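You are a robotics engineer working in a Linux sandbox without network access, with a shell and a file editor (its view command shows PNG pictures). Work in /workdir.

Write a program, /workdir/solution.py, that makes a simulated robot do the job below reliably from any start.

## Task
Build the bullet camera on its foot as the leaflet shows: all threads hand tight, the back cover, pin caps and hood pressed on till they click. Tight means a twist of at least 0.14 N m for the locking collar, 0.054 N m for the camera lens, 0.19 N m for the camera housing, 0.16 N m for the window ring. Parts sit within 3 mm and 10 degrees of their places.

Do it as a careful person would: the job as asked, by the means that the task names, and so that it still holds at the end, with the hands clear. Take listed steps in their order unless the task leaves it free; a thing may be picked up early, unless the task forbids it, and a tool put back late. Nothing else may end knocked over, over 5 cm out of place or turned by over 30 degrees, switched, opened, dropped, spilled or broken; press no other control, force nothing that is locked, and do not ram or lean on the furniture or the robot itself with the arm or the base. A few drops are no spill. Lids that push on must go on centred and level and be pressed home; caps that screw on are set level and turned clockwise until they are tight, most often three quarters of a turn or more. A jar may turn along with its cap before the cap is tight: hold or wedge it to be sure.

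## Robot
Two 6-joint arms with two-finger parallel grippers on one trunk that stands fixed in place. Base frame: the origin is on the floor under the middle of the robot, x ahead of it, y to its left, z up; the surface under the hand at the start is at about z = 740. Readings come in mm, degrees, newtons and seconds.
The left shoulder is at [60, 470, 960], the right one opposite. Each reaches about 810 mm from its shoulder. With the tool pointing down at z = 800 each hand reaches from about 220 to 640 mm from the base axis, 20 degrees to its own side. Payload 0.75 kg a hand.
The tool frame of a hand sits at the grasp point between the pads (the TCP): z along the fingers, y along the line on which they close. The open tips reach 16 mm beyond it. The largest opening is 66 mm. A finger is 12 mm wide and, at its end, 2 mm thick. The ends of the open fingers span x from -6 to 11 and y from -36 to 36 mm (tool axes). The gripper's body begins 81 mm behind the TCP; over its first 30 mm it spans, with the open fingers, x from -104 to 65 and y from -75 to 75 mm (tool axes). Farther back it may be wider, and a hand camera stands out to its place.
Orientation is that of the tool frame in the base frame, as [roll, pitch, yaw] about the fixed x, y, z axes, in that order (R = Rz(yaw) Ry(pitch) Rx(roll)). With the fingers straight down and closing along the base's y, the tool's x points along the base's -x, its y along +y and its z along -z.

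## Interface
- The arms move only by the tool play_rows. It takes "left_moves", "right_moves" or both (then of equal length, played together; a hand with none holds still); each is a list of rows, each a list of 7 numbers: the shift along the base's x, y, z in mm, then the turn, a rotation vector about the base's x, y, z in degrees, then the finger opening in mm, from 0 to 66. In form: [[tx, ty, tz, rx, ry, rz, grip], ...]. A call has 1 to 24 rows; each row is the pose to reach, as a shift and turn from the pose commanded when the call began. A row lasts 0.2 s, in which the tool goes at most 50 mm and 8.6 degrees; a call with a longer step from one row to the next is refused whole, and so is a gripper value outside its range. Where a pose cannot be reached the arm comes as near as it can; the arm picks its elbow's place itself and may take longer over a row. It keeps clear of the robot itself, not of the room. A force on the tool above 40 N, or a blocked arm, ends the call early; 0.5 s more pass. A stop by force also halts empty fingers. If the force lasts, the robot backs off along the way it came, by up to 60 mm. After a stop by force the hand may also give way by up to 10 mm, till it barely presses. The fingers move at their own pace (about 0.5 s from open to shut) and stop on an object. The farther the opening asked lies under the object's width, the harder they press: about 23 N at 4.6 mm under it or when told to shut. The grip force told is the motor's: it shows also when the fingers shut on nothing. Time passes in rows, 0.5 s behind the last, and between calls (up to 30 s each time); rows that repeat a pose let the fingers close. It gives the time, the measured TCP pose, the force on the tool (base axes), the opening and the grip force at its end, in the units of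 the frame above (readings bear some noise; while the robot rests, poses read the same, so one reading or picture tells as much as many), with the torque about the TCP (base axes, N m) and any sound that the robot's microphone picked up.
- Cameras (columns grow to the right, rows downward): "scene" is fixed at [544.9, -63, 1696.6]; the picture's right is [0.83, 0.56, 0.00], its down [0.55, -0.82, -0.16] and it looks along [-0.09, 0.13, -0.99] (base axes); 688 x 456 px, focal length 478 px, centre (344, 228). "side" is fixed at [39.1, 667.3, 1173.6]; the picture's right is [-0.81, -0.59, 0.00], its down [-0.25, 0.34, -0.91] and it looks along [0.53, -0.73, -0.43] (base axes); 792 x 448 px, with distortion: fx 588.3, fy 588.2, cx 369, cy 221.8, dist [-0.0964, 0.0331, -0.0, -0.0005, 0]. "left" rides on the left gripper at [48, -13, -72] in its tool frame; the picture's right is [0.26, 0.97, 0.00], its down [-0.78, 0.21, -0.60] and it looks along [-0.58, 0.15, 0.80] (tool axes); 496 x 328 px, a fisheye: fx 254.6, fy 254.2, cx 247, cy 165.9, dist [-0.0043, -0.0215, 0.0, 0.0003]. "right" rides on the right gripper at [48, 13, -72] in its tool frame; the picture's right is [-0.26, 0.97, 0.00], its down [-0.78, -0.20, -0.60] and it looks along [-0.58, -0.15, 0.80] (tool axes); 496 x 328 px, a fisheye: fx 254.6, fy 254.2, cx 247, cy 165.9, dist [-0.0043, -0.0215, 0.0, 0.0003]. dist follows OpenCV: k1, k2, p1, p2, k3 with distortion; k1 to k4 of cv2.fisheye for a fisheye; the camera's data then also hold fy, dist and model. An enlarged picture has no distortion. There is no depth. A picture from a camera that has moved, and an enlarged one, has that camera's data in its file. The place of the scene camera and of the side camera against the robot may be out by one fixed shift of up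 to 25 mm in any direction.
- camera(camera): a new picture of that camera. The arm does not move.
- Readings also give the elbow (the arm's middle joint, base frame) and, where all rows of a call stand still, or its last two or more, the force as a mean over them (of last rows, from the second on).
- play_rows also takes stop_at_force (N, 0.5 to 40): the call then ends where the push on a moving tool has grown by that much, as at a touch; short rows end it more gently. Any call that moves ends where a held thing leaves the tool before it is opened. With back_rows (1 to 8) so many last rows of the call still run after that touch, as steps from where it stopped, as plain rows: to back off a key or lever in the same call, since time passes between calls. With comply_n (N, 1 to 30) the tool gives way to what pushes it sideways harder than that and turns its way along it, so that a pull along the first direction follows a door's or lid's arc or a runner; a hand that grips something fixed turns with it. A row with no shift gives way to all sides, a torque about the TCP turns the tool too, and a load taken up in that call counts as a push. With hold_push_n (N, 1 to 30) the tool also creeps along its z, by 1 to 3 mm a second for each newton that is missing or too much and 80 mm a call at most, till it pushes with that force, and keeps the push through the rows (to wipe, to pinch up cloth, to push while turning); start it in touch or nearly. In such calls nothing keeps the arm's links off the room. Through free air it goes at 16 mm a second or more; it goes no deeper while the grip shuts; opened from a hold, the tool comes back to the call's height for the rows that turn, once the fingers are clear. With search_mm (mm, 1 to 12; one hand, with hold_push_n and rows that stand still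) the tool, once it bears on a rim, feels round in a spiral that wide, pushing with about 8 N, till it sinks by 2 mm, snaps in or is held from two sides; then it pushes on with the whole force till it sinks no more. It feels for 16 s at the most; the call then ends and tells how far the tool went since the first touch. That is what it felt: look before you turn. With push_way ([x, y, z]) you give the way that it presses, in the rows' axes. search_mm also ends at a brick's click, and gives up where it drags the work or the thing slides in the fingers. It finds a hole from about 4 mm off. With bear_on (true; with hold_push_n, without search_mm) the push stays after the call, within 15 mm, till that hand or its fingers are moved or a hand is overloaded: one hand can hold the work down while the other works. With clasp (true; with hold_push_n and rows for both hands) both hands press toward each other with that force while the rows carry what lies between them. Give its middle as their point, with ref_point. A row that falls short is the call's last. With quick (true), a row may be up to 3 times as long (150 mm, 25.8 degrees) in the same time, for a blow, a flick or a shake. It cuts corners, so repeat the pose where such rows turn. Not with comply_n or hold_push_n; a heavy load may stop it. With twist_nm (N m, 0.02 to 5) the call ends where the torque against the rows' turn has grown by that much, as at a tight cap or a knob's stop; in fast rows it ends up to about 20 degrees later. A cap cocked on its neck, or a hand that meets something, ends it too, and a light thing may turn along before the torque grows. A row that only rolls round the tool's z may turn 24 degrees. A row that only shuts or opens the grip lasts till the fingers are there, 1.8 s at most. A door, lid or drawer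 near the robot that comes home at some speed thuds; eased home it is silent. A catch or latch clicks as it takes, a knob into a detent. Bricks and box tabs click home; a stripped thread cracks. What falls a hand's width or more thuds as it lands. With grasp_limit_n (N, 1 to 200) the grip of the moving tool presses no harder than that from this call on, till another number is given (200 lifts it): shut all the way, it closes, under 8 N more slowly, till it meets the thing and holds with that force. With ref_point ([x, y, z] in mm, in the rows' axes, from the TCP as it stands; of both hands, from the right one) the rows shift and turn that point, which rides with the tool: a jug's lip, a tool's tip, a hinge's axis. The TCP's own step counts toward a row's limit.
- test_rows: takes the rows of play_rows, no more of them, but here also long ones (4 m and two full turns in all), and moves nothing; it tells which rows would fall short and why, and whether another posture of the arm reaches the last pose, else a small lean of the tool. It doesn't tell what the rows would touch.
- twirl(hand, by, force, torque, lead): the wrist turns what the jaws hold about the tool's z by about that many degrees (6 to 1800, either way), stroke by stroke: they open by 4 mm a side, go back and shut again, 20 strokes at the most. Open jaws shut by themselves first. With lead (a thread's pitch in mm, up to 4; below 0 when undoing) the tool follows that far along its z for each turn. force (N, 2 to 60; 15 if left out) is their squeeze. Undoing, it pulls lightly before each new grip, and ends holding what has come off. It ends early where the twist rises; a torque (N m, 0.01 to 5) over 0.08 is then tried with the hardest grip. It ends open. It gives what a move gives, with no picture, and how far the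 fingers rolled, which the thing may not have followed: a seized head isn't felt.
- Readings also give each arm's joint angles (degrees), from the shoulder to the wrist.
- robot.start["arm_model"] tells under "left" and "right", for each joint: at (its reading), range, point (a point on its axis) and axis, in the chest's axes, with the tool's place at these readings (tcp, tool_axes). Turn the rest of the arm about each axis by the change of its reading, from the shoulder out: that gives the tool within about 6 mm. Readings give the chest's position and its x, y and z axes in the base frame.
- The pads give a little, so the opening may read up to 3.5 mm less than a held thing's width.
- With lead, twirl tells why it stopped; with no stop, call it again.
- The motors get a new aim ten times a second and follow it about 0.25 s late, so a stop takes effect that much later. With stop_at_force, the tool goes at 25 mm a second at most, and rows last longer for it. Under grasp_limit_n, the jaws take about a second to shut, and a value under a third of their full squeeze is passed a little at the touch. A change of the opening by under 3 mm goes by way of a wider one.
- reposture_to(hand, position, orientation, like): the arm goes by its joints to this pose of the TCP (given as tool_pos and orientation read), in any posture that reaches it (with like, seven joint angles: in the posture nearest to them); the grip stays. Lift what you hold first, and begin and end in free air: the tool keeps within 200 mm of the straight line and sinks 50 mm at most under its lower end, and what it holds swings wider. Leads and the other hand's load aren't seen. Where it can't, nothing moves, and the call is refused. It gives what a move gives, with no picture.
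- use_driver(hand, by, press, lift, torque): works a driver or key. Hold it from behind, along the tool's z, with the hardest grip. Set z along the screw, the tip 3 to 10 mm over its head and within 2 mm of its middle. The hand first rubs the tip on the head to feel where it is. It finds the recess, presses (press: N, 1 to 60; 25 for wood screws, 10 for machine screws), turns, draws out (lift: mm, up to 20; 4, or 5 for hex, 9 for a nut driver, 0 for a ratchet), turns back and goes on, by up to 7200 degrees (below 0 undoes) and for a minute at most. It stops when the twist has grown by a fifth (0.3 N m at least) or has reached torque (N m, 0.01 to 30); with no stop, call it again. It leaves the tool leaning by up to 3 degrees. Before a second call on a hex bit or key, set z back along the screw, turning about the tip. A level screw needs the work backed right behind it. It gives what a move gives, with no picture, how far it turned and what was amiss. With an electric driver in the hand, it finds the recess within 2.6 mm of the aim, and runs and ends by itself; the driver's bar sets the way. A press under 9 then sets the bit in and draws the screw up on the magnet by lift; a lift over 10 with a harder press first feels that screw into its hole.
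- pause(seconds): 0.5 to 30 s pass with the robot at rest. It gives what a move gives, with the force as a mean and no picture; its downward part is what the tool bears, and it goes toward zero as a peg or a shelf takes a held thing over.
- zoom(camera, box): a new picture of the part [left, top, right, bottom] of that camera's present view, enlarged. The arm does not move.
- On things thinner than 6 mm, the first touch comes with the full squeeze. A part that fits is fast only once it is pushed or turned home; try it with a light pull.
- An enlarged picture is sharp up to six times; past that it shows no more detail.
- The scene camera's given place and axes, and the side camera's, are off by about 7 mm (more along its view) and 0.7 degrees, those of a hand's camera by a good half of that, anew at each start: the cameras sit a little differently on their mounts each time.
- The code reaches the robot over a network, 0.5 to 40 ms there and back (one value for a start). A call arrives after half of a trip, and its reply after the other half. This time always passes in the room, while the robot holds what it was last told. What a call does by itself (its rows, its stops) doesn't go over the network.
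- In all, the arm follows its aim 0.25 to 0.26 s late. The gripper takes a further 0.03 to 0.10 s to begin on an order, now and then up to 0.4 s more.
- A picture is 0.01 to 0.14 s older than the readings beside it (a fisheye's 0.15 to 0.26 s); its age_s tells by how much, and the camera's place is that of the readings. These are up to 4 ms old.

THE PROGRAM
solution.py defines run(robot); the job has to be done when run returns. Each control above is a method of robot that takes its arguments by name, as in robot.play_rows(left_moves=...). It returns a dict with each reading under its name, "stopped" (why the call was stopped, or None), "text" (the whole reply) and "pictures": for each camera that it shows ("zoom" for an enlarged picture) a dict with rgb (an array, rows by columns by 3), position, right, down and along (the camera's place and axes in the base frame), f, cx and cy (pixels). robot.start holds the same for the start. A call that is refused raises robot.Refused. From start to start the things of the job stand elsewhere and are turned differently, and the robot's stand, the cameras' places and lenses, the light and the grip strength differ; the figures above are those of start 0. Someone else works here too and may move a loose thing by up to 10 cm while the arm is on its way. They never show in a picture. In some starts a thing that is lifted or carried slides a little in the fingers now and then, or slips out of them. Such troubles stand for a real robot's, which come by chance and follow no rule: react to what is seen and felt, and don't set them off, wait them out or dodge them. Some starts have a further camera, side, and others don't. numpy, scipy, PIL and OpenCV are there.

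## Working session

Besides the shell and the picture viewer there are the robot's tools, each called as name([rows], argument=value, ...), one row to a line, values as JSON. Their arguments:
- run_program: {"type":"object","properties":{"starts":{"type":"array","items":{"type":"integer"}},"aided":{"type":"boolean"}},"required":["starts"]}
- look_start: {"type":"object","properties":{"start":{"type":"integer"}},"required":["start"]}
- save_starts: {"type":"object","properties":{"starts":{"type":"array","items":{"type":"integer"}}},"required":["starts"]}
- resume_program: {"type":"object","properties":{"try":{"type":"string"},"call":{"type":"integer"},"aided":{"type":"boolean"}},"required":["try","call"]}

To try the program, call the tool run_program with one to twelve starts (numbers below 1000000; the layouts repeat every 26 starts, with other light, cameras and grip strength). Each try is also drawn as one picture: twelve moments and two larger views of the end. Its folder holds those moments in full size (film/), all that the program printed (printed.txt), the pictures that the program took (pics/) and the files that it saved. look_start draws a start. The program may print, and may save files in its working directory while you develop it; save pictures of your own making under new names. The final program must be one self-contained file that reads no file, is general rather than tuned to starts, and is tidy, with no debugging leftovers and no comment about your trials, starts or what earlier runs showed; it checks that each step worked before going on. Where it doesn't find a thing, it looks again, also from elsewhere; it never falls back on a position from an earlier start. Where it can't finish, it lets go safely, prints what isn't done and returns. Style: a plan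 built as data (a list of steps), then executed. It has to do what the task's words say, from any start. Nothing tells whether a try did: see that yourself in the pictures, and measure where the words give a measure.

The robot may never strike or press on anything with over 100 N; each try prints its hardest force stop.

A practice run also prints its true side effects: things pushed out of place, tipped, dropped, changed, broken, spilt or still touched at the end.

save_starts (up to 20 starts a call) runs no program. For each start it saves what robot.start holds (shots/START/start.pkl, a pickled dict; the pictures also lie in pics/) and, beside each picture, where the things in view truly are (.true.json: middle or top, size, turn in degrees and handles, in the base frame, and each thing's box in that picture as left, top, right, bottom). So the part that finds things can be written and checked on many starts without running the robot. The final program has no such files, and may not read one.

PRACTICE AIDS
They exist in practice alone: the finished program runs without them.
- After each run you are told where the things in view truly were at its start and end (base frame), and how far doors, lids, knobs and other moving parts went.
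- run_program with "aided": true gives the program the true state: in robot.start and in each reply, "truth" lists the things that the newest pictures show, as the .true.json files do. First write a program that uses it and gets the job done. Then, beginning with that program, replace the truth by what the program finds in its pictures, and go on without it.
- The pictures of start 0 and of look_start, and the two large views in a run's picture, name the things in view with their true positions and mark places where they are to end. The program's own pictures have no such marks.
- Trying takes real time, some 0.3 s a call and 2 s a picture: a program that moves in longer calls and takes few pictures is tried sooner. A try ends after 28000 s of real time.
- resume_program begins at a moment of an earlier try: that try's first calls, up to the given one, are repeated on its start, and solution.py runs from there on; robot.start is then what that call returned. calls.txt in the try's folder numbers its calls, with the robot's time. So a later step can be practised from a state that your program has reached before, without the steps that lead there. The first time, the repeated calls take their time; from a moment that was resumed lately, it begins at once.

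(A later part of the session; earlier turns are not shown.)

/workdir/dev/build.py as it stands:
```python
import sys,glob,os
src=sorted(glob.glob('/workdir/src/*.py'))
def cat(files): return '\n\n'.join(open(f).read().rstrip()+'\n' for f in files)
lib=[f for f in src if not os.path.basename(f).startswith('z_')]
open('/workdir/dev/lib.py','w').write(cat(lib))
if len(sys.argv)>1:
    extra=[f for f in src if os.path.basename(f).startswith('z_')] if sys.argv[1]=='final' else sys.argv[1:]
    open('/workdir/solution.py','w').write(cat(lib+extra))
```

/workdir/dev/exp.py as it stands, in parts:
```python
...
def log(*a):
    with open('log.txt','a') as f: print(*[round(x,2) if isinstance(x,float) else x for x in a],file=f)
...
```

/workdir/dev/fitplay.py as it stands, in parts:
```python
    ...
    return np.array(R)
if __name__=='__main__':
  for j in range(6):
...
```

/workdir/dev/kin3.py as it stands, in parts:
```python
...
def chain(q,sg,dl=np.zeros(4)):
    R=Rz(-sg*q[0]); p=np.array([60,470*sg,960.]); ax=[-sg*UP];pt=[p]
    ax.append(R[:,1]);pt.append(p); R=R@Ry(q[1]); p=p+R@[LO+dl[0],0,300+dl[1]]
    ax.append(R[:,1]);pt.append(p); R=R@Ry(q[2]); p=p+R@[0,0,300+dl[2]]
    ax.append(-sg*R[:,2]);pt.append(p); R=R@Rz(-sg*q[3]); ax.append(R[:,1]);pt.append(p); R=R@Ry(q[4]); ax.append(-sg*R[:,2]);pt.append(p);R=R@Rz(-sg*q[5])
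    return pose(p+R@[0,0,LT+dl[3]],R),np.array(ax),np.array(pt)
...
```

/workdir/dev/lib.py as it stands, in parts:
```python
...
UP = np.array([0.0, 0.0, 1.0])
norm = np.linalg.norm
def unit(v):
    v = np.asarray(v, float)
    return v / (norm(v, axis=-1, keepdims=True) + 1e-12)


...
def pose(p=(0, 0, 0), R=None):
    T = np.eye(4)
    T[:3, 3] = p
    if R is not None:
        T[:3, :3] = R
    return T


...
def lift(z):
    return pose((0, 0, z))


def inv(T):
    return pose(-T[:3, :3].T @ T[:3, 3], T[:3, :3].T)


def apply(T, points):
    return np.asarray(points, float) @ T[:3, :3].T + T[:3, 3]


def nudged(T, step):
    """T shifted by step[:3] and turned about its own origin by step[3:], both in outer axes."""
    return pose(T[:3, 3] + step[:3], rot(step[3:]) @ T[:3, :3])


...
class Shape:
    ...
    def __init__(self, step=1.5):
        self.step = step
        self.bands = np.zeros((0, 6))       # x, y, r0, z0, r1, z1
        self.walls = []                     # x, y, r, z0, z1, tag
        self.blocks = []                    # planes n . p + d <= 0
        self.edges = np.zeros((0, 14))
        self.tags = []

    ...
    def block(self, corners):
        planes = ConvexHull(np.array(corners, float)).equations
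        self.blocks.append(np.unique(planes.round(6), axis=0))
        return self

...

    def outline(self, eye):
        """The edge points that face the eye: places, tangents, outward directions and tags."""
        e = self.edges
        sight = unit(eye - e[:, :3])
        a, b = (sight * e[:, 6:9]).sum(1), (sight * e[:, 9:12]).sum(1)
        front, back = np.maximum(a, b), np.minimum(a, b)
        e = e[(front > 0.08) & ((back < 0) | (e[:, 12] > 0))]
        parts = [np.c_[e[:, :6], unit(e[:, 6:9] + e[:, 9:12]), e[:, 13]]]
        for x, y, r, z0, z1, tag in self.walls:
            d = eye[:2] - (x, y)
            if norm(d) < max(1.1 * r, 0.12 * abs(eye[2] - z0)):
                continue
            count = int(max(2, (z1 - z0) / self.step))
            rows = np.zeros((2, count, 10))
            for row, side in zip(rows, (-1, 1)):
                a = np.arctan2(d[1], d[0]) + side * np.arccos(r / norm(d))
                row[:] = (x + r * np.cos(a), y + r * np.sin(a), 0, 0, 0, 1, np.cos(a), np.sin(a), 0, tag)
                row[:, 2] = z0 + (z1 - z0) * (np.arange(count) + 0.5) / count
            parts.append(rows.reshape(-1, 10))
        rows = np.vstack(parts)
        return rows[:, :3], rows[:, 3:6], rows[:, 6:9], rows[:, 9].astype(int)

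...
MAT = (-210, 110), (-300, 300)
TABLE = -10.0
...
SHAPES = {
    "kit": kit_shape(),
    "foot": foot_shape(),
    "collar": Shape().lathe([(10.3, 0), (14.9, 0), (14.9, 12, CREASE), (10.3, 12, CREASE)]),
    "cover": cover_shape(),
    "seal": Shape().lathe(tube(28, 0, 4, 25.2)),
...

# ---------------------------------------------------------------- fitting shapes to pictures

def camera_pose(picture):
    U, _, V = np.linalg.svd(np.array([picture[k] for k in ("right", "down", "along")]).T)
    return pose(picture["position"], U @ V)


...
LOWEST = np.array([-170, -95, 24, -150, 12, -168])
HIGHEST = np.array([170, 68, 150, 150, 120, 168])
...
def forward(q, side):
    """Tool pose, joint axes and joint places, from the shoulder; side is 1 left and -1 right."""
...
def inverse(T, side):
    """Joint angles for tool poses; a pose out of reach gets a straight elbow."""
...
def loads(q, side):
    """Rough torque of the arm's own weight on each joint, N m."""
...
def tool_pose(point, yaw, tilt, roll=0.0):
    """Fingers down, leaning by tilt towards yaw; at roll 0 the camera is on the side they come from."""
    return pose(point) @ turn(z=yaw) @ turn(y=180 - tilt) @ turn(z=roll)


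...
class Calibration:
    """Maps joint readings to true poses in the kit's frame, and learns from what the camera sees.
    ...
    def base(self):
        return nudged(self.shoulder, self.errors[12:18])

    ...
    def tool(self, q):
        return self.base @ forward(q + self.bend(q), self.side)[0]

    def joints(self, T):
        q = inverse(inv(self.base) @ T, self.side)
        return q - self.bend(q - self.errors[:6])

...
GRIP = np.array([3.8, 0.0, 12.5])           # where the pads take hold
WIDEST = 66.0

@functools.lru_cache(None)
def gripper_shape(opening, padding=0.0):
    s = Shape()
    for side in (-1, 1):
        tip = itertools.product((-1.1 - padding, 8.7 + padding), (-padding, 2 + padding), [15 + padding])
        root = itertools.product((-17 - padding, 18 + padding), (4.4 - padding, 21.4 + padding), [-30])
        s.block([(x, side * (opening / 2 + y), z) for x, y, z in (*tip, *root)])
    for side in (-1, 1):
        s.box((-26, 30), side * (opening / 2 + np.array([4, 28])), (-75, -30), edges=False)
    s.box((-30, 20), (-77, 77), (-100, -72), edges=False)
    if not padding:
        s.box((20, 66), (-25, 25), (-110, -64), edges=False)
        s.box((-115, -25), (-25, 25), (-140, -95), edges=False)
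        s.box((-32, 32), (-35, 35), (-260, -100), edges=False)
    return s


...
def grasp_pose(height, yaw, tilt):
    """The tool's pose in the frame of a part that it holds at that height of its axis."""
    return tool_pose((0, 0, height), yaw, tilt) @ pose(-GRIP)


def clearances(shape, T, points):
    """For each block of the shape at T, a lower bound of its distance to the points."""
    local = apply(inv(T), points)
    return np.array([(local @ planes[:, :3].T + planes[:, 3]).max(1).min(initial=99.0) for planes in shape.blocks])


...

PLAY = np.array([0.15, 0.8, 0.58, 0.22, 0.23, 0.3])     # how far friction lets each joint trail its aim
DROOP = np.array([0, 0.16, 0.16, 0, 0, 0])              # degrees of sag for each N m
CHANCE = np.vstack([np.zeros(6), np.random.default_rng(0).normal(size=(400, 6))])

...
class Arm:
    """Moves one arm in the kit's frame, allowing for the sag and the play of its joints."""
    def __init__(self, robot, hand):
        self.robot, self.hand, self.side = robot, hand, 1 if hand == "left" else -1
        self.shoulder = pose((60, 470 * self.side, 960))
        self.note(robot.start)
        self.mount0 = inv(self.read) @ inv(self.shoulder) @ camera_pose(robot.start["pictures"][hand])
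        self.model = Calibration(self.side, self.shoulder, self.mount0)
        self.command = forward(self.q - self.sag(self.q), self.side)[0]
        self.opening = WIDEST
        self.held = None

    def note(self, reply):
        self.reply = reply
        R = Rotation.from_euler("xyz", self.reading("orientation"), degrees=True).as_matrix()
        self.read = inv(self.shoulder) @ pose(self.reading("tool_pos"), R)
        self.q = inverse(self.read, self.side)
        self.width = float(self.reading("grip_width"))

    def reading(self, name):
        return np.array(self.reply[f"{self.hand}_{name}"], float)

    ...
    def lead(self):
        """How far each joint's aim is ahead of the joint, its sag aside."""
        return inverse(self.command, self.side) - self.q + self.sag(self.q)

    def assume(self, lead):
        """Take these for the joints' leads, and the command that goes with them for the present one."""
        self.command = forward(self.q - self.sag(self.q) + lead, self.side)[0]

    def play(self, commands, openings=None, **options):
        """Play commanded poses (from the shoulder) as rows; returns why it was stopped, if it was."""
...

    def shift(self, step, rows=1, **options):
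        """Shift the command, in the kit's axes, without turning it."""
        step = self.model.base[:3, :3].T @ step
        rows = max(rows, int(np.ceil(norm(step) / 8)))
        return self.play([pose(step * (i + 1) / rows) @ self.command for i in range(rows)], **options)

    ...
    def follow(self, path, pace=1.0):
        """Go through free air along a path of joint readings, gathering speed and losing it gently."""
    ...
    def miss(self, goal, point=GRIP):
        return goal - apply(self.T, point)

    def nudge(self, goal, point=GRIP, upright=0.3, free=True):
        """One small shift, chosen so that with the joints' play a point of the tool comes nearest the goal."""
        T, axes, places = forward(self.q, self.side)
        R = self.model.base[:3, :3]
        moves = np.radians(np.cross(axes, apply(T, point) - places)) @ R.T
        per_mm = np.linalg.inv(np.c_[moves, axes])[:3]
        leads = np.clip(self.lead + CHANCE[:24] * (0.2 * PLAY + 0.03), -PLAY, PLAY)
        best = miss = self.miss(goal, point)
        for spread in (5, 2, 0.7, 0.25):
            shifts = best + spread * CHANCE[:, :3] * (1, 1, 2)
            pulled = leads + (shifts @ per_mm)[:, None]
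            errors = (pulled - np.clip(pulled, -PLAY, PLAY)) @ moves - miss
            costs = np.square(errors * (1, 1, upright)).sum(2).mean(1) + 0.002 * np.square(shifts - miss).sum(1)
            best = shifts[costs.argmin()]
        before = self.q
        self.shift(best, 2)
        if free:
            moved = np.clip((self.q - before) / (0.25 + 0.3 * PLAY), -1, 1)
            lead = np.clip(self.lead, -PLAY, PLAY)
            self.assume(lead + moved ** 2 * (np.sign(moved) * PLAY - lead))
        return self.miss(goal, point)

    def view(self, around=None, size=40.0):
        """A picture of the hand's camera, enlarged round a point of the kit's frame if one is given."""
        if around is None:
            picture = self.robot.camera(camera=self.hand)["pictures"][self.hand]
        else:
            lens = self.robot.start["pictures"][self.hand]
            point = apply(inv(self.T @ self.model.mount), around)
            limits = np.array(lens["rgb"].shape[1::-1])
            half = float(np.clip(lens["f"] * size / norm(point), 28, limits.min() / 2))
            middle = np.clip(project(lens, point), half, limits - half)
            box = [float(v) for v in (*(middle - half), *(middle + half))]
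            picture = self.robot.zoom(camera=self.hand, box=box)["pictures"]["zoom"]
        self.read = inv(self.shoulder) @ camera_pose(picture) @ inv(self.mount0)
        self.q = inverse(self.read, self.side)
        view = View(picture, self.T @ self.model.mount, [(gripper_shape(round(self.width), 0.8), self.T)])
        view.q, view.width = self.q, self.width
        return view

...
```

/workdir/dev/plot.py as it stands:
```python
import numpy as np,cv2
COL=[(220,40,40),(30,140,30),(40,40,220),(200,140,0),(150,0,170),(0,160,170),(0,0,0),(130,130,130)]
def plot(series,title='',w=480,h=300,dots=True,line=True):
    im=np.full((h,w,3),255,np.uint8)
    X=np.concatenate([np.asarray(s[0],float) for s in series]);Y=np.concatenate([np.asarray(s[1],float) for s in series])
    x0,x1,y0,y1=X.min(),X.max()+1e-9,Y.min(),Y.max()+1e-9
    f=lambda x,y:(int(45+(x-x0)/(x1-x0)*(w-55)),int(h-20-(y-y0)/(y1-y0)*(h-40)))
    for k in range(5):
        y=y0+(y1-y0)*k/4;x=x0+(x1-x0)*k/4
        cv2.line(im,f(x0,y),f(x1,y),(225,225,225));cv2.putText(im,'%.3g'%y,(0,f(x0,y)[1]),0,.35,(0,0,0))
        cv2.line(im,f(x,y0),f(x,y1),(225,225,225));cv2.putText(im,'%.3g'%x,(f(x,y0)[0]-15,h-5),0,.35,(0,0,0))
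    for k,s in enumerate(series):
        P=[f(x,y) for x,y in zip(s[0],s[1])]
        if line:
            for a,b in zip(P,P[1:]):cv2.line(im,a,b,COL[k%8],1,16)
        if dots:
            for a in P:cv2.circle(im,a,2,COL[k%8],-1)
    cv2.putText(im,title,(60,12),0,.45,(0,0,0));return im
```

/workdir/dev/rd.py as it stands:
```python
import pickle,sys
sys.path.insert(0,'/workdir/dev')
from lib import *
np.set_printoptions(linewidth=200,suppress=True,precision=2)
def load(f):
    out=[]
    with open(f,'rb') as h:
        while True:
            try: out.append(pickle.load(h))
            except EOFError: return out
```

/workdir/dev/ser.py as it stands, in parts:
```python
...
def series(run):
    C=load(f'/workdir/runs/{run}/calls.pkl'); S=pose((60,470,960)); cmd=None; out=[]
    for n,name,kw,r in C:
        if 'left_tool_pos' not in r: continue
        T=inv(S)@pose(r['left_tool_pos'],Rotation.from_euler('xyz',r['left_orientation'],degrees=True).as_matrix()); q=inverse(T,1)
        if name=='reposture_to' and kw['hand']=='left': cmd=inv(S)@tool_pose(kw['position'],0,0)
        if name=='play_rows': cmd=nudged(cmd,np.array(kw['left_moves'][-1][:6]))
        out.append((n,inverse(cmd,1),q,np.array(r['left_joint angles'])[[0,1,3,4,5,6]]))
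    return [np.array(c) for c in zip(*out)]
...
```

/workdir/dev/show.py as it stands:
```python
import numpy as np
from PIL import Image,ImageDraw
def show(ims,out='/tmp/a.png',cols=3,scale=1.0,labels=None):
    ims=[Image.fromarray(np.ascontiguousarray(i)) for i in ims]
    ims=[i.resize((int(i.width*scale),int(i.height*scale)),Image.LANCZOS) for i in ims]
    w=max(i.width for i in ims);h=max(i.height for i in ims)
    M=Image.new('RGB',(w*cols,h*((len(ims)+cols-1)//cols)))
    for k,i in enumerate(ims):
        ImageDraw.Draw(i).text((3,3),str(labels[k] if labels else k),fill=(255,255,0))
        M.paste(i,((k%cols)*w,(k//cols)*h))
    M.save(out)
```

run_program(starts=[2,3], aided=true)

```text
start 2: the program ran to its end; ended at 106 s after 131 calls; force stops 0; side effects: none; picture: runs/016_start2/film.png
truly, at the start (base frame, mm): sealing ring middle [575.0, 251.0, 760.0], turned -90.0 degrees; power board middle [485.0, 255.0, 763.0], turned -90.0 degrees; sensor board middle [395.0, 255.0, 763.0], turned -90.0 degrees; infrared board middle [395.0, 175.0, 762.0], turned -90.0 degrees; short spacer middle [354.0, 287.0, 755.0], turned 67.0 degrees; short spacer middle [610.0, -89.0, 755.0], turned -68.0 degrees; short spacer middle [491.0, -38.0, 755.0], turned -168.0 degrees; short spacer middle [353.0, 65.0, 755.0], turned -36.0 degrees; locking collar middle [538.0, -119.0, 756.0], turned -149.0 degrees; back cover middle [613.0, 113.0, 788.0], turned -88.0 degrees; camera lens middle [463.0, -140.0, 763.0], turned 60.0 degrees; pin cap middle [340.0, -168.0, 756.0], turned -104.0 degrees; pin cap middle [455.0, 31.0, 756.0], turned 123.0 degrees; camera housing middle [325.0, -219.0, 777.0], turned 92.0 degrees; window ring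 middle [322.0, -39.0, 758.0], turned 133.0 degrees; sun hood middle [562.0, -191.0, 773.0], turned -105.0 degrees
truly, at the end (base frame, mm): sealing ring middle [575.0, 251.0, 760.0], turned -90.0 degrees; power board middle [485.0, 255.0, 763.0], turned -90.0 degrees; sensor board middle [395.0, 255.0, 763.0], turned -90.0 degrees; infrared board middle [395.0, 175.0, 762.0], turned -90.0 degrees; short spacer middle [354.0, 287.0, 755.0], turned 67.0 degrees; short spacer middle [610.0, -89.0, 755.0], turned -68.0 degrees; short spacer middle [491.0, -38.0, 755.0], turned -168.0 degrees; short spacer middle [353.0, 65.0, 755.0], turned -36.0 degrees; locking collar middle [538.0, -119.0, 756.0], turned -149.0 degrees; back cover middle [613.0, 113.0, 788.0], turned -88.0 degrees; camera lens middle [463.0, -140.0, 763.0], turned 60.0 degrees; pin cap middle [340.0, -168.0, 756.0], turned -104.0 degrees; pin cap middle [455.0, 31.0, 756.0], turned 123.0 degrees; camera housing middle [325.0, -219.0, 777.0], turned 92.0 degrees; window ring middle [322.0, -39.0, 758.0], turned 133.0 degrees; sun hood middle [562.0, -191.0, 773.0], turned -105.0 degrees

start 3: the program ran to its end; ended at 102 s after 131 calls; force stops 0; side effects: none; picture: runs/016_start3/film.png
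truly, at the start (base frame, mm): sealing ring middle [575.0, 251.0, 760.0], turned -90.0 degrees; power board middle [485.0, 255.0, 763.0], turned -90.0 degrees; sensor board middle [395.0, 255.0, 763.0], turned -90.0 degrees; infrared board middle [395.0, 175.0, 762.0], turned -90.0 degrees; short spacer middle [295.0, 153.0, 745.0], turned -26.0 degrees; short spacer middle [497.0, -133.0, 755.0], turned -38.0 degrees; short spacer middle [582.0, -42.0, 755.0], turned 41.0 degrees; locking collar middle [444.0, -142.0, 756.0], turned -36.0 degrees; back cover middle [565.0, 177.0, 788.0], turned -13.0 degrees; camera lens middle [533.0, -149.0, 763.0], turned 87.0 degrees; pin cap middle [538.0, -290.0, 744.0], turned 179.0 degrees; camera housing middle [598.0, -108.0, 777.0], turned -19.0 degrees; window ring middle [367.0, -233.0, 758.0], turned 95.0 degrees; sun hood middle [418.0, 50.0, 773.0], turned -137.0 degrees; camera kit board middle [480.0, 20.0, 752.0], turned -90.0 degrees; camera foot middle [530.0, 20.0, 771.0], turned -90.0 degrees
truly, at the end (base frame, mm): sealing ring middle [575.0, 251.0, 760.0], turned -90.0 degrees; power board middle [485.0, 255.0, 763.0], turned -90.0 degrees; sensor board middle [395.0, 255.0, 763.0], turned -90.0 degrees; infrared board middle [395.0, 175.0, 762.0], turned -90.0 degrees; short spacer middle [295.0, 153.0, 745.0], turned -26.0 degrees; short spacer middle [497.0, -133.0, 755.0], turned -38.0 degrees; short spacer middle [582.0, -42.0, 755.0], turned 41.0 degrees; locking collar middle [444.0, -142.0, 756.0], turned -36.0 degrees; back cover middle [565.0, 177.0, 788.0], turned -13.0 degrees; camera lens middle [533.0, -149.0, 763.0], turned 87.0 degrees; pin cap middle [538.0, -290.0, 744.0], turned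 179.0 degrees; camera housing middle [598.0, -108.0, 777.0], turned -19.0 degrees; window ring middle [367.0, -233.0, 758.0], turned 95.0 degrees; sun hood middle [418.0, 50.0, 773.0], turned -137.0 degrees; camera kit board middle [480.0, 20.0, 752.0], turned -90.0 degrees; camera foot middle [530.0, 20.0, 771.0], turned -90.0 degrees
```

```bash
cd /workdir && cat runs/016_start*/log.txt; cat > /tmp/a.py <<'E'
import sys; sys.path.insert(0,"/workdir/dev")
from rd import *
from plot import plot
from show import show
ims=[]
for s in (2,3):
  for kind in (0,1):
    for n in('down','out','tan'):
        R=np.load(f'runs/016_start{s}/{n}.npy'); R=R-R[0]; k=np.arange(len(R))
        ims.append(plot([(k,R[:,j]) for j in (range(3) if kind==0 else range(3,9))],f'{s} {n} '+('out r,tan g,z b' if kind==0 else 'J r g b o p c'),w=440,h=270))
show(ims)
E
python /tmp/a.py
```

```text
cat: 'runs/016_start*/log.txt': No such file or directory
```

View /tmp/a.png

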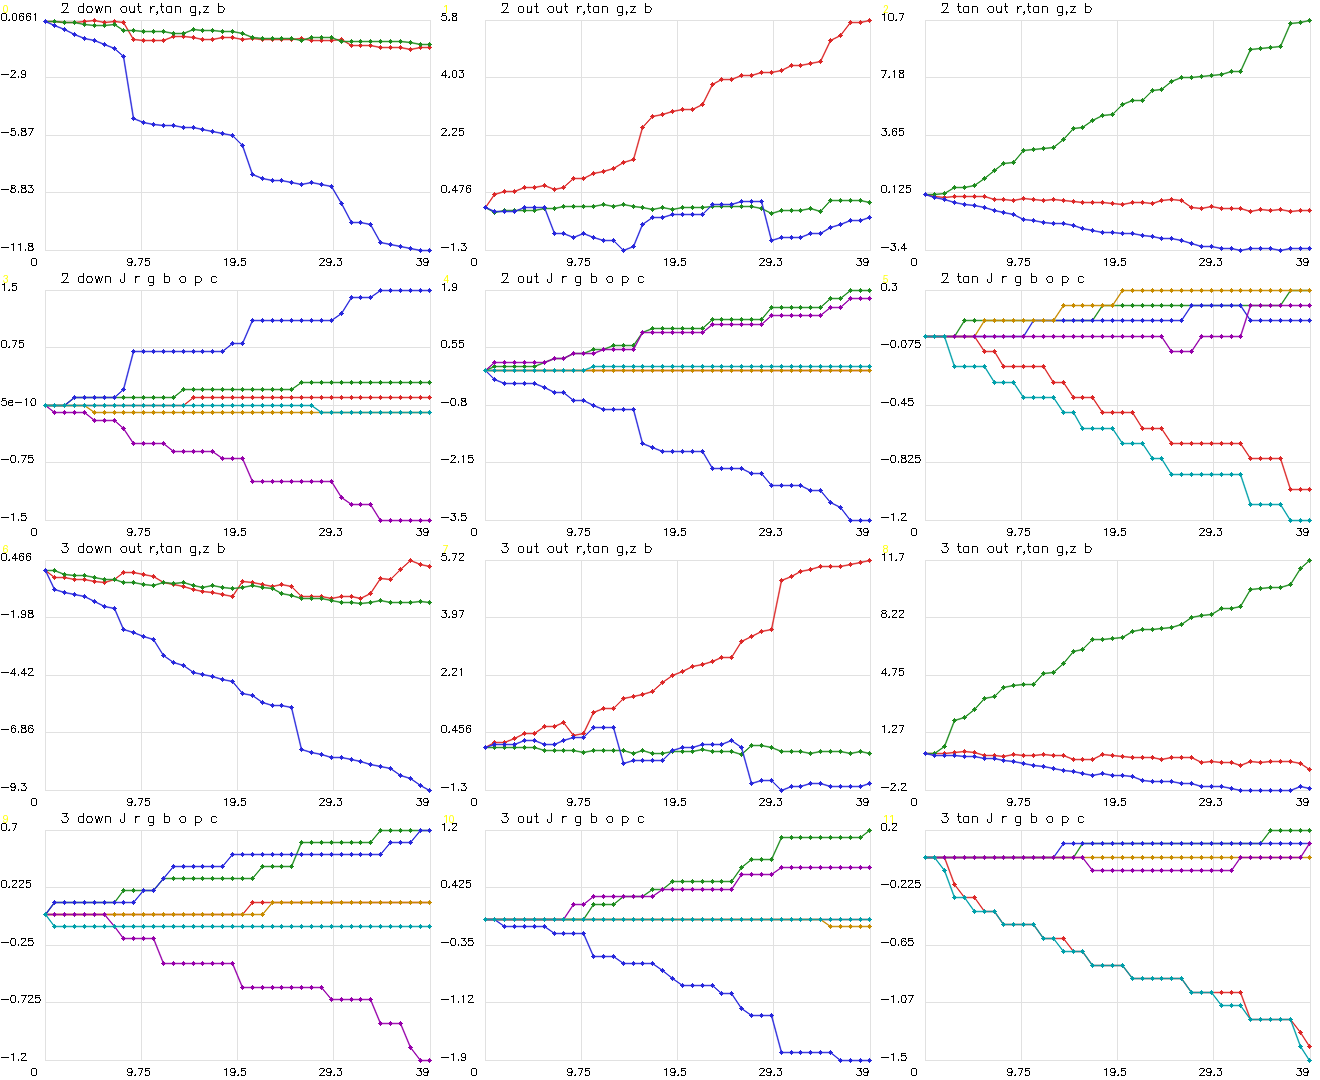

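```bash
cd /workdir && cat > /tmp/a.py <<'E'
import sys; sys.path.insert(0,"/workdir/dev")
from rd import *
from plot import plot
from show import show
ims=[]
h=np.radians(-43.7); A=np.array([[np.cos(h),np.sin(h),0],[-np.sin(h),np.cos(h),0],[0,0,1]])
for s in (2,3):
    C=load(f'runs/016_start{s}/calls.pkl')
    for k,n in enumerate(('down','out','tan')):
        c=C[2+43*k+3:2+43*k+43]; F=np.array([x[3]['left_force'] for x in c])@A.T
        ims.append(plot([(np.arange(len(F)),F[:,j]) for j in range(3)],f'{s} {n} force out r,tan g,z b',w=440,h=270))
L=pickle.load(open('runs/009_start2/log.pkl','rb'))
F=np.array([l[4] for l in L])@A.T
ims.append(plot([(np.arange(60),F[:60,j]) for j in range(3)],'009 C10 A24 B6 B2 6 D',w=440,h=270))
show(ims)
E
python /tmp/a.py
```

```text
(no output)
```

View /tmp/a.png

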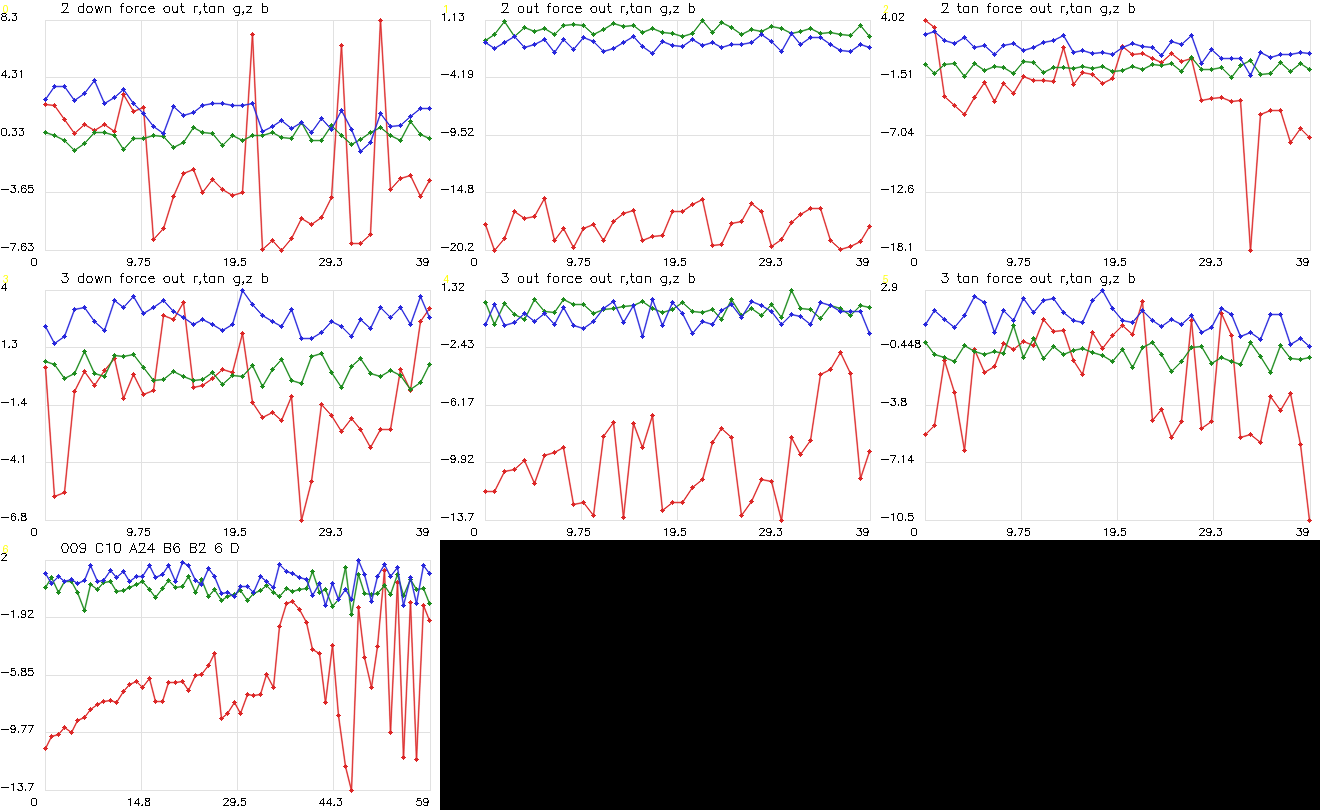

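```bash
cd /workdir && python - <<'E'
s=open('src/h_arm.py').read()
s=s.replace("PLAY = np.array([0.15, 0.8, 0.58, 0.22, 0.23, 0.3])  ","PLAY = np.array([0.31, 0.88, 0.45, 0.14, 0.11, 0.29])")
s=s.replace("DROOP = np.array([0, 0.16, 0.16, 0, 0, 0])     ","DROOP = np.array([0, 0.165, 0.19, 0.5, 0.5, 0])")
s=s.replace('''        self.width = float''','''        self.joints = self.reading("joint angles")[[0, 1, 3, 4, 5, 6]]
        self.width = float''')
s=s.replace("return inverse(self.command, self.side) - self.q + self.sag(self.q)","return inverse(self.command, self.side) - self.joints + self.sag(self.joints)")
s=s.replace("self.command = forward(self.q - self.sag(self.q) + lead, self.side)[0]","self.command = forward(self.joints - self.sag(self.joints) + lead, self.side)[0]")
i=s.index('    def nudge'); j=s.index('    def view(self')
s=s[:i]+'''    def nudge(self, goal, point=GRIP, upright=0.3, free=True):
        """One small shift, chosen so that with the joints' play a point of the tool comes nearest the goal."""
        T, axes, places = forward(self.q, self.side)
        moves = np.radians(np.cross(axes, apply(T, point) - places)) @ self.model.base[:3, :3].T
        per_mm = np.linalg.inv(np.c_[moves, axes])[:3]
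        leads = self.lead + SPREAD * (CHANCE[:32, :3] @ per_mm) + CHANCE[32:64] * DOUBT
        best = miss = self.miss(goal, point)
        for spread in (5, 2, 0.7, 0.25):
            shifts = best + spread * CHANCE[:, :3] * (1, 1, 2)
            pulled = leads + (shifts @ per_mm)[:, None]
            moved = pulled - np.clip(pulled, -PLAY, PLAY)
            costs = np.square((moved @ moves - miss) * (1, 1, upright)).sum(2).mean(1)
            best = shifts[(costs + EFFORT * np.square(moved).sum(2).mean(1) + 0.0005 * np.square(shifts).sum(1)).argmin()]
        before = self.joints
        self.shift(best, best)
        if free:
            moved, lead = self.joints - before, self.lead
            self.assume(lead + GAIN * (np.where(np.abs(moved) > 0.15, np.sign(moved) * PLAY, np.clip(lead, -PLAY, PLAY)) - lead))
        return self.miss(goal, point)

'''+s[j:]
i=s.index('    def shift'); j=s.index('    def grip')
s=s[:i]+'''    def shift(self, *steps, **options):
        """Rows that only shift, each given from the present command in the kit's axes."""
        return self.play([pose(self.model.base[:3, :3].T @ step) @ self.command for step in steps], **options)

'''+s[j:]
s=s.replace("CHANCE =","SPREAD, DOUBT, EFFORT, GAIN = 0.45, 0.1 * PLAY, 0.05, 0.4\nCHANCE =")
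open('src/h_arm.py','w').write(s)
E
python dev/build.py; cat > dev/plant.py <<'E'
import sys; sys.path.insert(0,"/workdir/dev")
from rd import *
import lib
class Plant:
    W=np.array([.31,.89,.43,.13,.1,.29]); CR=np.array([.04,.01,.15,.08,.06,.15])
    def __init__(s,seed):
        s.rng=np.random.default_rng(seed); s.S=pose((60,470,960)); s.cmd=inv(s.S)@tool_pose((330,300,950),0,0); s.q=inverse(s.cmd,1); s.aim=s.q.copy(); s.n=np.zeros(6)
        s.sagerr=s.rng.normal(size=6)*[0,.15,.2,.03,.05,0]
        s.start=s.reply(); s.start['pictures']=pickle.load(open('/workdir/shots/0/start.pkl','rb'))['pictures']
    def reply(s):
        T=s.S@forward(s.q,1)[0]
        return {'left_tool_pos':T[:3,3].round(1),'left_orientation':Rotation.from_matrix(T[:3,:3]).as_euler('xyz',degrees=True).round(1),'left_joint angles':np.insert(s.q,2,0).round(1),'left_grip_width':66,'stopped':None}
    def play_rows(s,left_moves):
        M=np.array(left_moves)[:,:6]; s.n[:3]=s.rng.normal(size=3)*.42
        if abs(M[:,3:]).max()>.5: s.n[3:]=s.rng.normal(size=3)*.2
        A=np.array([s.aim]+[inverse(nudged(nudged(s.cmd,m),s.n),1) for m in M]); s.cmd=nudged(s.cmd,M[-1]); s.aim=A[-1]
        sag=DROOP*loads(s.aim,1)+s.sagerr
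        for t in np.arange(-.1,.2*len(M)+.5,.05):
            u=np.clip((t-.15)/.2,0,len(M)-1e-6); a=A[int(u)]+(u%1)*(A[int(u)+1]-A[int(u)])
            x=a+sag-s.q; c=np.clip(x,-s.W,s.W); s.q=s.q+(x-c)*.22+c*s.CR*.05
        return s.reply()
def trial(seed,up=.3):
    a=Arm(Plant(seed),'left'); a.model=Calibration(1,pose((-530,-20,-750))@a.shoulder,a.mount0); out=[];rng=np.random.default_rng(seed)
    for P,dy,t in(((0,0,100),0,20),((0,0,100),-30,26),((50,-50,100),0,40),((50,-50,100),25,48),((-100,100,110),0,0)):
        P=np.array(P,float); G=grasp_pose(0,-43+dy,t); a.follow([a.model.joints(pose(P)@lift(z)@G) for z in (40,30,20,10,0)])
        out.append([a.miss(P)]+[a.nudge(P,upright=up) for k in range(6)]+[a.nudge(P-UP*2*k,upright=up) for k in range(1,5)])
    return out
def score(n=10,**kw):
    R=np.array([trial(s,**kw) for s in range(n)]); L=norm(R[...,:2],axis=-1)
    return 'lat',np.sqrt((L**2).mean((0,1))),'cfg',np.sqrt((L[:,:,3:]**2).mean((0,2))),'z',np.sqrt((R[:,:,3:,2]**2).mean()).round(2)
if __name__=='__main__':
    print(*score())
    for k,vs in dict(SPREAD=(.3,.7),DOUBT=(.03*PLAY,.25*PLAY),EFFORT=(0.005,.4),GAIN=(.2,.7)).items():
        old=getattr(lib,k)
        for v in vs: setattr(lib,k,v); print(k,np.max(v),*score(),flush=True)
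        setattr(lib,k,old)
    print('up',*score(up=.15))
E
OMP_NUM_THREADS=1 timeout 550 python dev/plant.py
```

```text
lat [2.17 0.8  1.02 0.78 0.63 0.63 0.63 0.64 0.74 0.85 0.83] cfg [0.74 0.82 0.77 0.72 0.51] z 1.69
SPREAD 0.3 lat [2.17 0.86 1.01 0.86 0.73 0.61 0.53 0.64 0.81 0.87 0.85] cfg [0.89 0.78 0.83 0.68 0.48] z 1.64
SPREAD 0.7 lat [2.17 0.78 0.96 0.69 0.65 0.64 0.59 0.62 0.57 0.73 0.86] cfg [0.72 0.74 0.74 0.68 0.42] z 2.12
DOUBT 0.0264 lat [2.17 0.78 1.04 0.79 0.66 0.59 0.64 0.75 0.73 0.93 0.83] cfg [0.86 0.8  0.8  0.72 0.49] z 1.78
DOUBT 0.22 lat [2.2  0.83 0.98 0.77 0.7  0.63 0.6  0.68 0.73 0.91 0.87] cfg [0.78 0.76 0.83 0.79 0.52] z 1.84
EFFORT 0.005 lat [2.18 0.86 1.04 0.76 0.73 0.69 0.72 0.76 0.73 0.71 0.91] cfg [0.78 0.77 0.85 0.82 0.48] z 1.75
EFFORT 0.4 lat [2.18 0.9  0.87 0.82 0.71 0.65 0.75 0.65 0.71 0.8  0.94] cfg [0.78 0.72 0.86 0.8  0.59] z 2.05
GAIN 0.2 lat [2.16 0.85 1.05 0.87 0.73 0.6  0.61 0.65 0.65 0.79 0.8 ] cfg [0.88 0.83 0.74 0.65 0.41] z 1.86
GAIN 0.7 lat [2.26 0.8  0.98 0.71 0.59 0.57 0.66 0.68 0.78 0.88 1.02] cfg [0.83 0.83 0.83 0.63 0.59] z 1.88
up lat [2.17 0.82 0.96 0.67 0.62 0.53 0.63 0.64 0.61 0.68 0.84] cfg [0.73 0.68 0.82 0.47 0.52] z 2.53
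```

```bash
cd /workdir
python - <<'E'
s=open('src/b_shapes.py').read()
s=s.replace('''        self.blocks = []                    # planes n . p + d <= 0
''','''        self.blocks = []                    # planes n . p + d <= 0
        self.facets = []                    # the blocks' triangles
''')
s=s.replace('''        planes = ConvexHull(np.array(corners, float)).equations
        self.blocks.append(np.unique(planes.round(6), axis=0))
''','''        hull = ConvexHull(np.array(corners, float))
        self.blocks.append(np.unique(hull.equations.round(6), axis=0))
        self.facets.append(hull.points[hull.simplices])
''')
s=s.replace('''    def outline(self, eye):''','''    def surface(self, step, blocks=slice(None)):
        """Points all over the shape, about step apart."""
        points = [np.zeros((0, 3))]
        for x, y, r0, z0, r1, z1 in self.bands:
            for r, z in np.linspace((r0, z0), (r1, z1), int(np.hypot(r1 - r0, z1 - z0) / step) + 2):
                a = np.linspace(0, 2 * np.pi, int(2 * np.pi * r / step) + 4, endpoint=False)
                points.append(np.c_[x + r * np.cos(a), y + r * np.sin(a), z + 0 * a])
        for a, b, c in itertools.chain(*self.facets[blocks]):
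            count = int(max(norm(b - a), norm(c - a), norm(c - b)) / step) + 1
            u, v = np.array([(i, j) for i in range(count + 1) for j in range(count + 1 - i)]).T[..., None] / count
            points.append(a + u * (b - a) + v * (c - a))
        points = np.vstack(points)
        return points[np.unique(np.round(points / (0.6 * step)), axis=0, return_index=True)[1]]

    def outline(self, eye):''')
open('src/b_shapes.py','w').write(s)
s=open('src/g_gripper.py').read()
s=s[:s.index('def clearances')].rstrip()+'''


@functools.lru_cache(None)
def gripper_points(opening):
    """Points on the fingers, and points on the rest of the gripper."""
    shape = gripper_shape(opening)
    tips = np.vstack(shape.facets[:2]).reshape(-1, 3)
    return np.vstack([np.unique(tips, axis=0), shape.surface(5, slice(2))]), shape.surface(14, slice(2, None))
'''
open('src/g_gripper.py','w').write(s)
s=open('src/h_arm.py').read()
s=s.replace('''        self.note(robot.start)
''','''        self.note(robot.start)
        self.lens = robot.start["pictures"][hand]
''').replace('''@ camera_pose(robot.start["pictures"][hand])''','''@ camera_pose(self.lens)''')
s=s.replace('''            lens = self.robot.start["pictures"][self.hand]
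''','''            lens = self.lens
''')
s=s.replace("SPREAD, DOUBT, EFFORT, GAIN = 0.45, 0.1 * PLAY, 0.05, 0.4","SPREAD, DOUBT, EFFORT, GAIN = 0.6, 0.1 * PLAY, 0.05, 0.35")
s=s.replace('''    def view(self''','''    def settle(self, goal, point=GRIP, across=0.4, along=1.0, tries=10):
        """Nudge till the point is that near the goal, sideways and in height."""
        miss = self.miss(goal, point)
        for i in range(tries):
            if norm(miss[:2]) < across * (1 + 0.1 * i) and abs(miss[2]) < along * (1 + 0.1 * i):
                break
            miss = self.nudge(goal, point, min(1.0, across / along))
        return miss

    def view(self''')
open('src/h_arm.py','w').write(s)
E
cat > src/i_bench.py <<'E'
# ---------------------------------------------------------------- what lies on the table

@dataclass(frozen=True)
class Kind:
    height: float                           # where on its axis the fingers take it
    width: float                            # how wide it is there
    symmetry: int = 0                       # in how many turns it fits; 0 for any
    squeeze: float = 200.0


KINDS = {
    "collar": Kind(7, 29.8), "cover": Kind(37, 49.4, 2), "seal": Kind(1, 56),
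    "power": Kind(-0.5, 44.6, 1), "sensor": Kind(-0.5, 44.6, 1), "infrared": Kind(-0.5, 44.6, 1),
    "spacer": Kind(7, 9), "cap": Kind(9, 9), "lens": Kind(21, 16),
    "housing": Kind(42, 56), "window": Kind(12, 56), "hood": Kind(20, 62, 1),
}


@dataclass(eq=False)
class Part:
    kind: str
    T: np.ndarray
    fitted: bool = False

    @property
    def shape(self):
        return SHAPES[self.kind]

    @property
    def middle(self):
        return apply(self.T, cloud(self.kind).mean(0))


@functools.lru_cache(None)
def cloud(kind, step=1.2):
    return SHAPES[kind].surface(step, slice(1, None) if kind == "kit" else slice(None))


class Terrain:
    """The height of everything on the table, on a 1 mm grid in the kit's frame."""

    CORNER, SIZE = np.array([-420, -620]), np.array([800, 1240])
    MARGINS = (1, 3, 6, 12)

    def __init__(self, parts, clutter=None):
        self.heights = np.full(self.SIZE, TABLE, np.float32) if clutter is None else clutter.copy()
        (x0, y0), (x1, y1) = np.transpose(MAT) - self.CORNER
        self.heights[x0:x1 + 1, y0:y1 + 1] = 0
        for points in [cloud("kit")] + [apply(part.T, cloud(part.kind)) for part in parts]:
            np.maximum.at(self.heights, self.cells(points), points[:, 2])
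        self.widened = {}

    def cells(self, points):
        cells = np.clip(np.rint(points[..., :2] - self.CORNER).astype(int), 0, self.SIZE - 1)
        return cells[..., 0], cells[..., 1]

    def above(self, points, margin):
        """How high the points are over all that lies within margin of them."""
        if margin not in self.widened:
            disc = cv2.getStructuringElement(cv2.MORPH_ELLIPSE, (2 * margin + 1,) * 2)
            self.widened[margin] = cv2.dilate(self.heights, disc)
        return points[..., 2] - self.widened[margin][self.cells(points)]

    def room(self, poses, opening):
        """For each tool pose: the widest of the margins that the gripper keeps, or 0."""
        fingers, body = (points @ np.swapaxes(poses[:, :3, :3], 1, 2) + poses[:, None, :3, 3]
                         for points in gripper_points(opening))
        room = np.zeros(len(poses))
        for margin in self.MARGINS:
            wide = max(6, margin)
            free = (self.above(fingers, margin).min(1) > 0.4) & (self.above(body, wide).min(1) > 2 + margin / 2)
            room[free] = margin
        return room
E
cat > src/j_planning.py <<'E'
# ---------------------------------------------------------------- choosing grasps

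TILTS, YAWS = np.arange(-55, 126, 5), np.arange(0, 360, 10)
TURNS = np.array([[grasp_pose(0, yaw, tilt) for yaw in YAWS] for tilt in TILTS])


def strain(arm, poses):
    """How awkward tool poses are for an arm; infinite where it cannot take them."""
    q = arm.model.joints(poses)
    spare = np.minimum(q - LOWEST, HIGHEST - q)
    cost = (np.maximum(1 - spare / (22, 22, 22, 70, 25, 30), 0) ** 2 * (3, 3, 4, 4, 4, 3)).sum(-1)
    return np.where((spare > 4).all(-1), cost + (q[..., 3] / 70) ** 2, np.inf)


def grasps(kind):
    """Tool poses in the part's frame, by tilt and yaw; the fingertips stay above a standing part's foot."""
    tilts = np.radians(TILTS)
    lowest = np.where(abs(TILTS) < 60, 2.5 * np.cos(tilts) + 4.9 * abs(np.sin(tilts)) + 1.6, 0)
    heights = np.maximum(KINDS[kind].height, lowest if KINDS[kind].height > 3 else -99 + lowest)
    return np.array([lift(height) for height in heights])[:, None] @ TURNS


def opening_for(kind, spare=12):
    return int(min(WIDEST, round(KINDS[kind].width + spare)))


def hold_costs(arms, kind, T, terrain, rise, opening):
    """For each arm, tilt and yaw: the cost of holding a part at T, and of rising from there."""
    poses = T @ grasps(kind)
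    costs = np.array([np.maximum(strain(arm, poses), 0.5 * strain(arm, lift(rise) @ poses)) for arm in arms])
    lean = np.degrees(np.arccos(np.clip(-poses[..., 2, 2], -1, 1)))
    costs += np.where(lean < 58, (lean / 35) ** 2, np.inf)
    possible = np.isfinite(costs).any(0)
    room = terrain.room(poses[possible], opening)
    costs[:, possible] += np.where(room > 0, np.interp(room, Terrain.MARGINS, (7, 2, 0.6, 0)), np.inf)
    return costs


def folded(costs, symmetry):
    """Costs by the grasp that matters, when turns that leave the part the same count as one."""
    if symmetry == 0:
        return np.broadcast_to(costs.min(-1, keepdims=True), costs.shape)
    return np.min([np.roll(costs, i * len(YAWS) // symmetry, -1) for i in range(symmetry)], 0)


def cheapest_leg(start, end, symmetry):
    """Cost, arm, tilt and the two yaws (as indices) of the best way to carry between two cost tables."""
    total = start + folded(end, symmetry)
    arm, tilt, yaw = np.unravel_index(total.argmin(), total.shape)
    period = len(YAWS) // symmetry if symmetry else 1
    options = np.arange(yaw % period, len(YAWS), period)
    return total[arm, tilt, yaw], arm, tilt, yaw, options[end[arm, tilt, options].argmin()]


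def within_reach(arm, T):
    """T, drawn in towards the shoulder if the arm would be stretched too far."""
    for _ in range(40):
        if arm.model.joints(T)[2] > LOWEST[2] + 4:
            break
        T = pose(4 * unit((arm.model.base - T)[:3, 3] * (1, 1, 0))) @ T
    return T


def route(arm, goal, terrain, load):
    """Joint readings along the lowest way to a tool pose that passes well over everything."""
    points = np.vstack([*gripper_points(int(arm.opening)), load])[::3]
    ends = arm.T, goal
    for level in np.arange(min(T[2, 3] for T in ends), 300, 25):
        first, last = (arm.model.joints(within_reach(arm, lift(max(0, level - T[2, 3])) @ T)) for T in ends)
        path = np.linspace(first, last, 14)
        poses = arm.model.tool(path)
        swept = points @ np.swapaxes(poses[:, :3, :3], 1, 2) + poses[:, None, :3, 3]
        heights = terrain.above(swept, 12).min(1)
        away = np.minimum(*(norm(poses[:, :2, 3] - T[:2, 3], axis=1) for T in ends))
        if (heights > np.minimum(25, 0.4 * away + min(8, heights[[0, -1]].min()) - 1)).all():
            break
    return [first, last, arm.model.joints(goal)]
E
python dev/build.py && cd dev && python - <<'E'
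import time
from lib import *
t=time.time(); print([len(p) for p in gripper_points(40)], {k:len(cloud(k)) for k in SHAPES}, time.time()-t)
t=time.time(); T=Terrain([Part('foot',pose()),Part('cover',pose((-60,40,0)))]); print(time.time()-t)
class A: pass
arms=[]
for s in (1,-1):
    a=A(); a.model=Calibration(s,pose((60-530,470*s-20,210)),pose()); arms.append(a)
for k in range(2):
    t=time.time(); c=hold_costs(arms,'collar',pose((-120,30,0)),T,40,42); print(time.time()-t,np.isfinite(c).sum())
d=hold_costs(arms,'collar',lift(42),T,25,36); print(cheapest_leg(c,d,0))
E
```

```text
[626, 1310] {'kit': 27792, 'foot': 13055, 'collar': 2082, 'cover': 7899, 'seal': 1995, 'power': 3982, 'sensor': 3411, 'infrared': 3625, 'spacer': 480, 'cap': 405, 'lens': 1308, 'housing': 13894, 'window': 5157, 'hood': 13198} 0.25395894050598145
0.011225700378417969
0.45185256004333496 336
0.2706634998321533 336
(np.float64(1.676581812985133), np.int64(0), np.int64(16), np.int64(35), np.int64(32))
```

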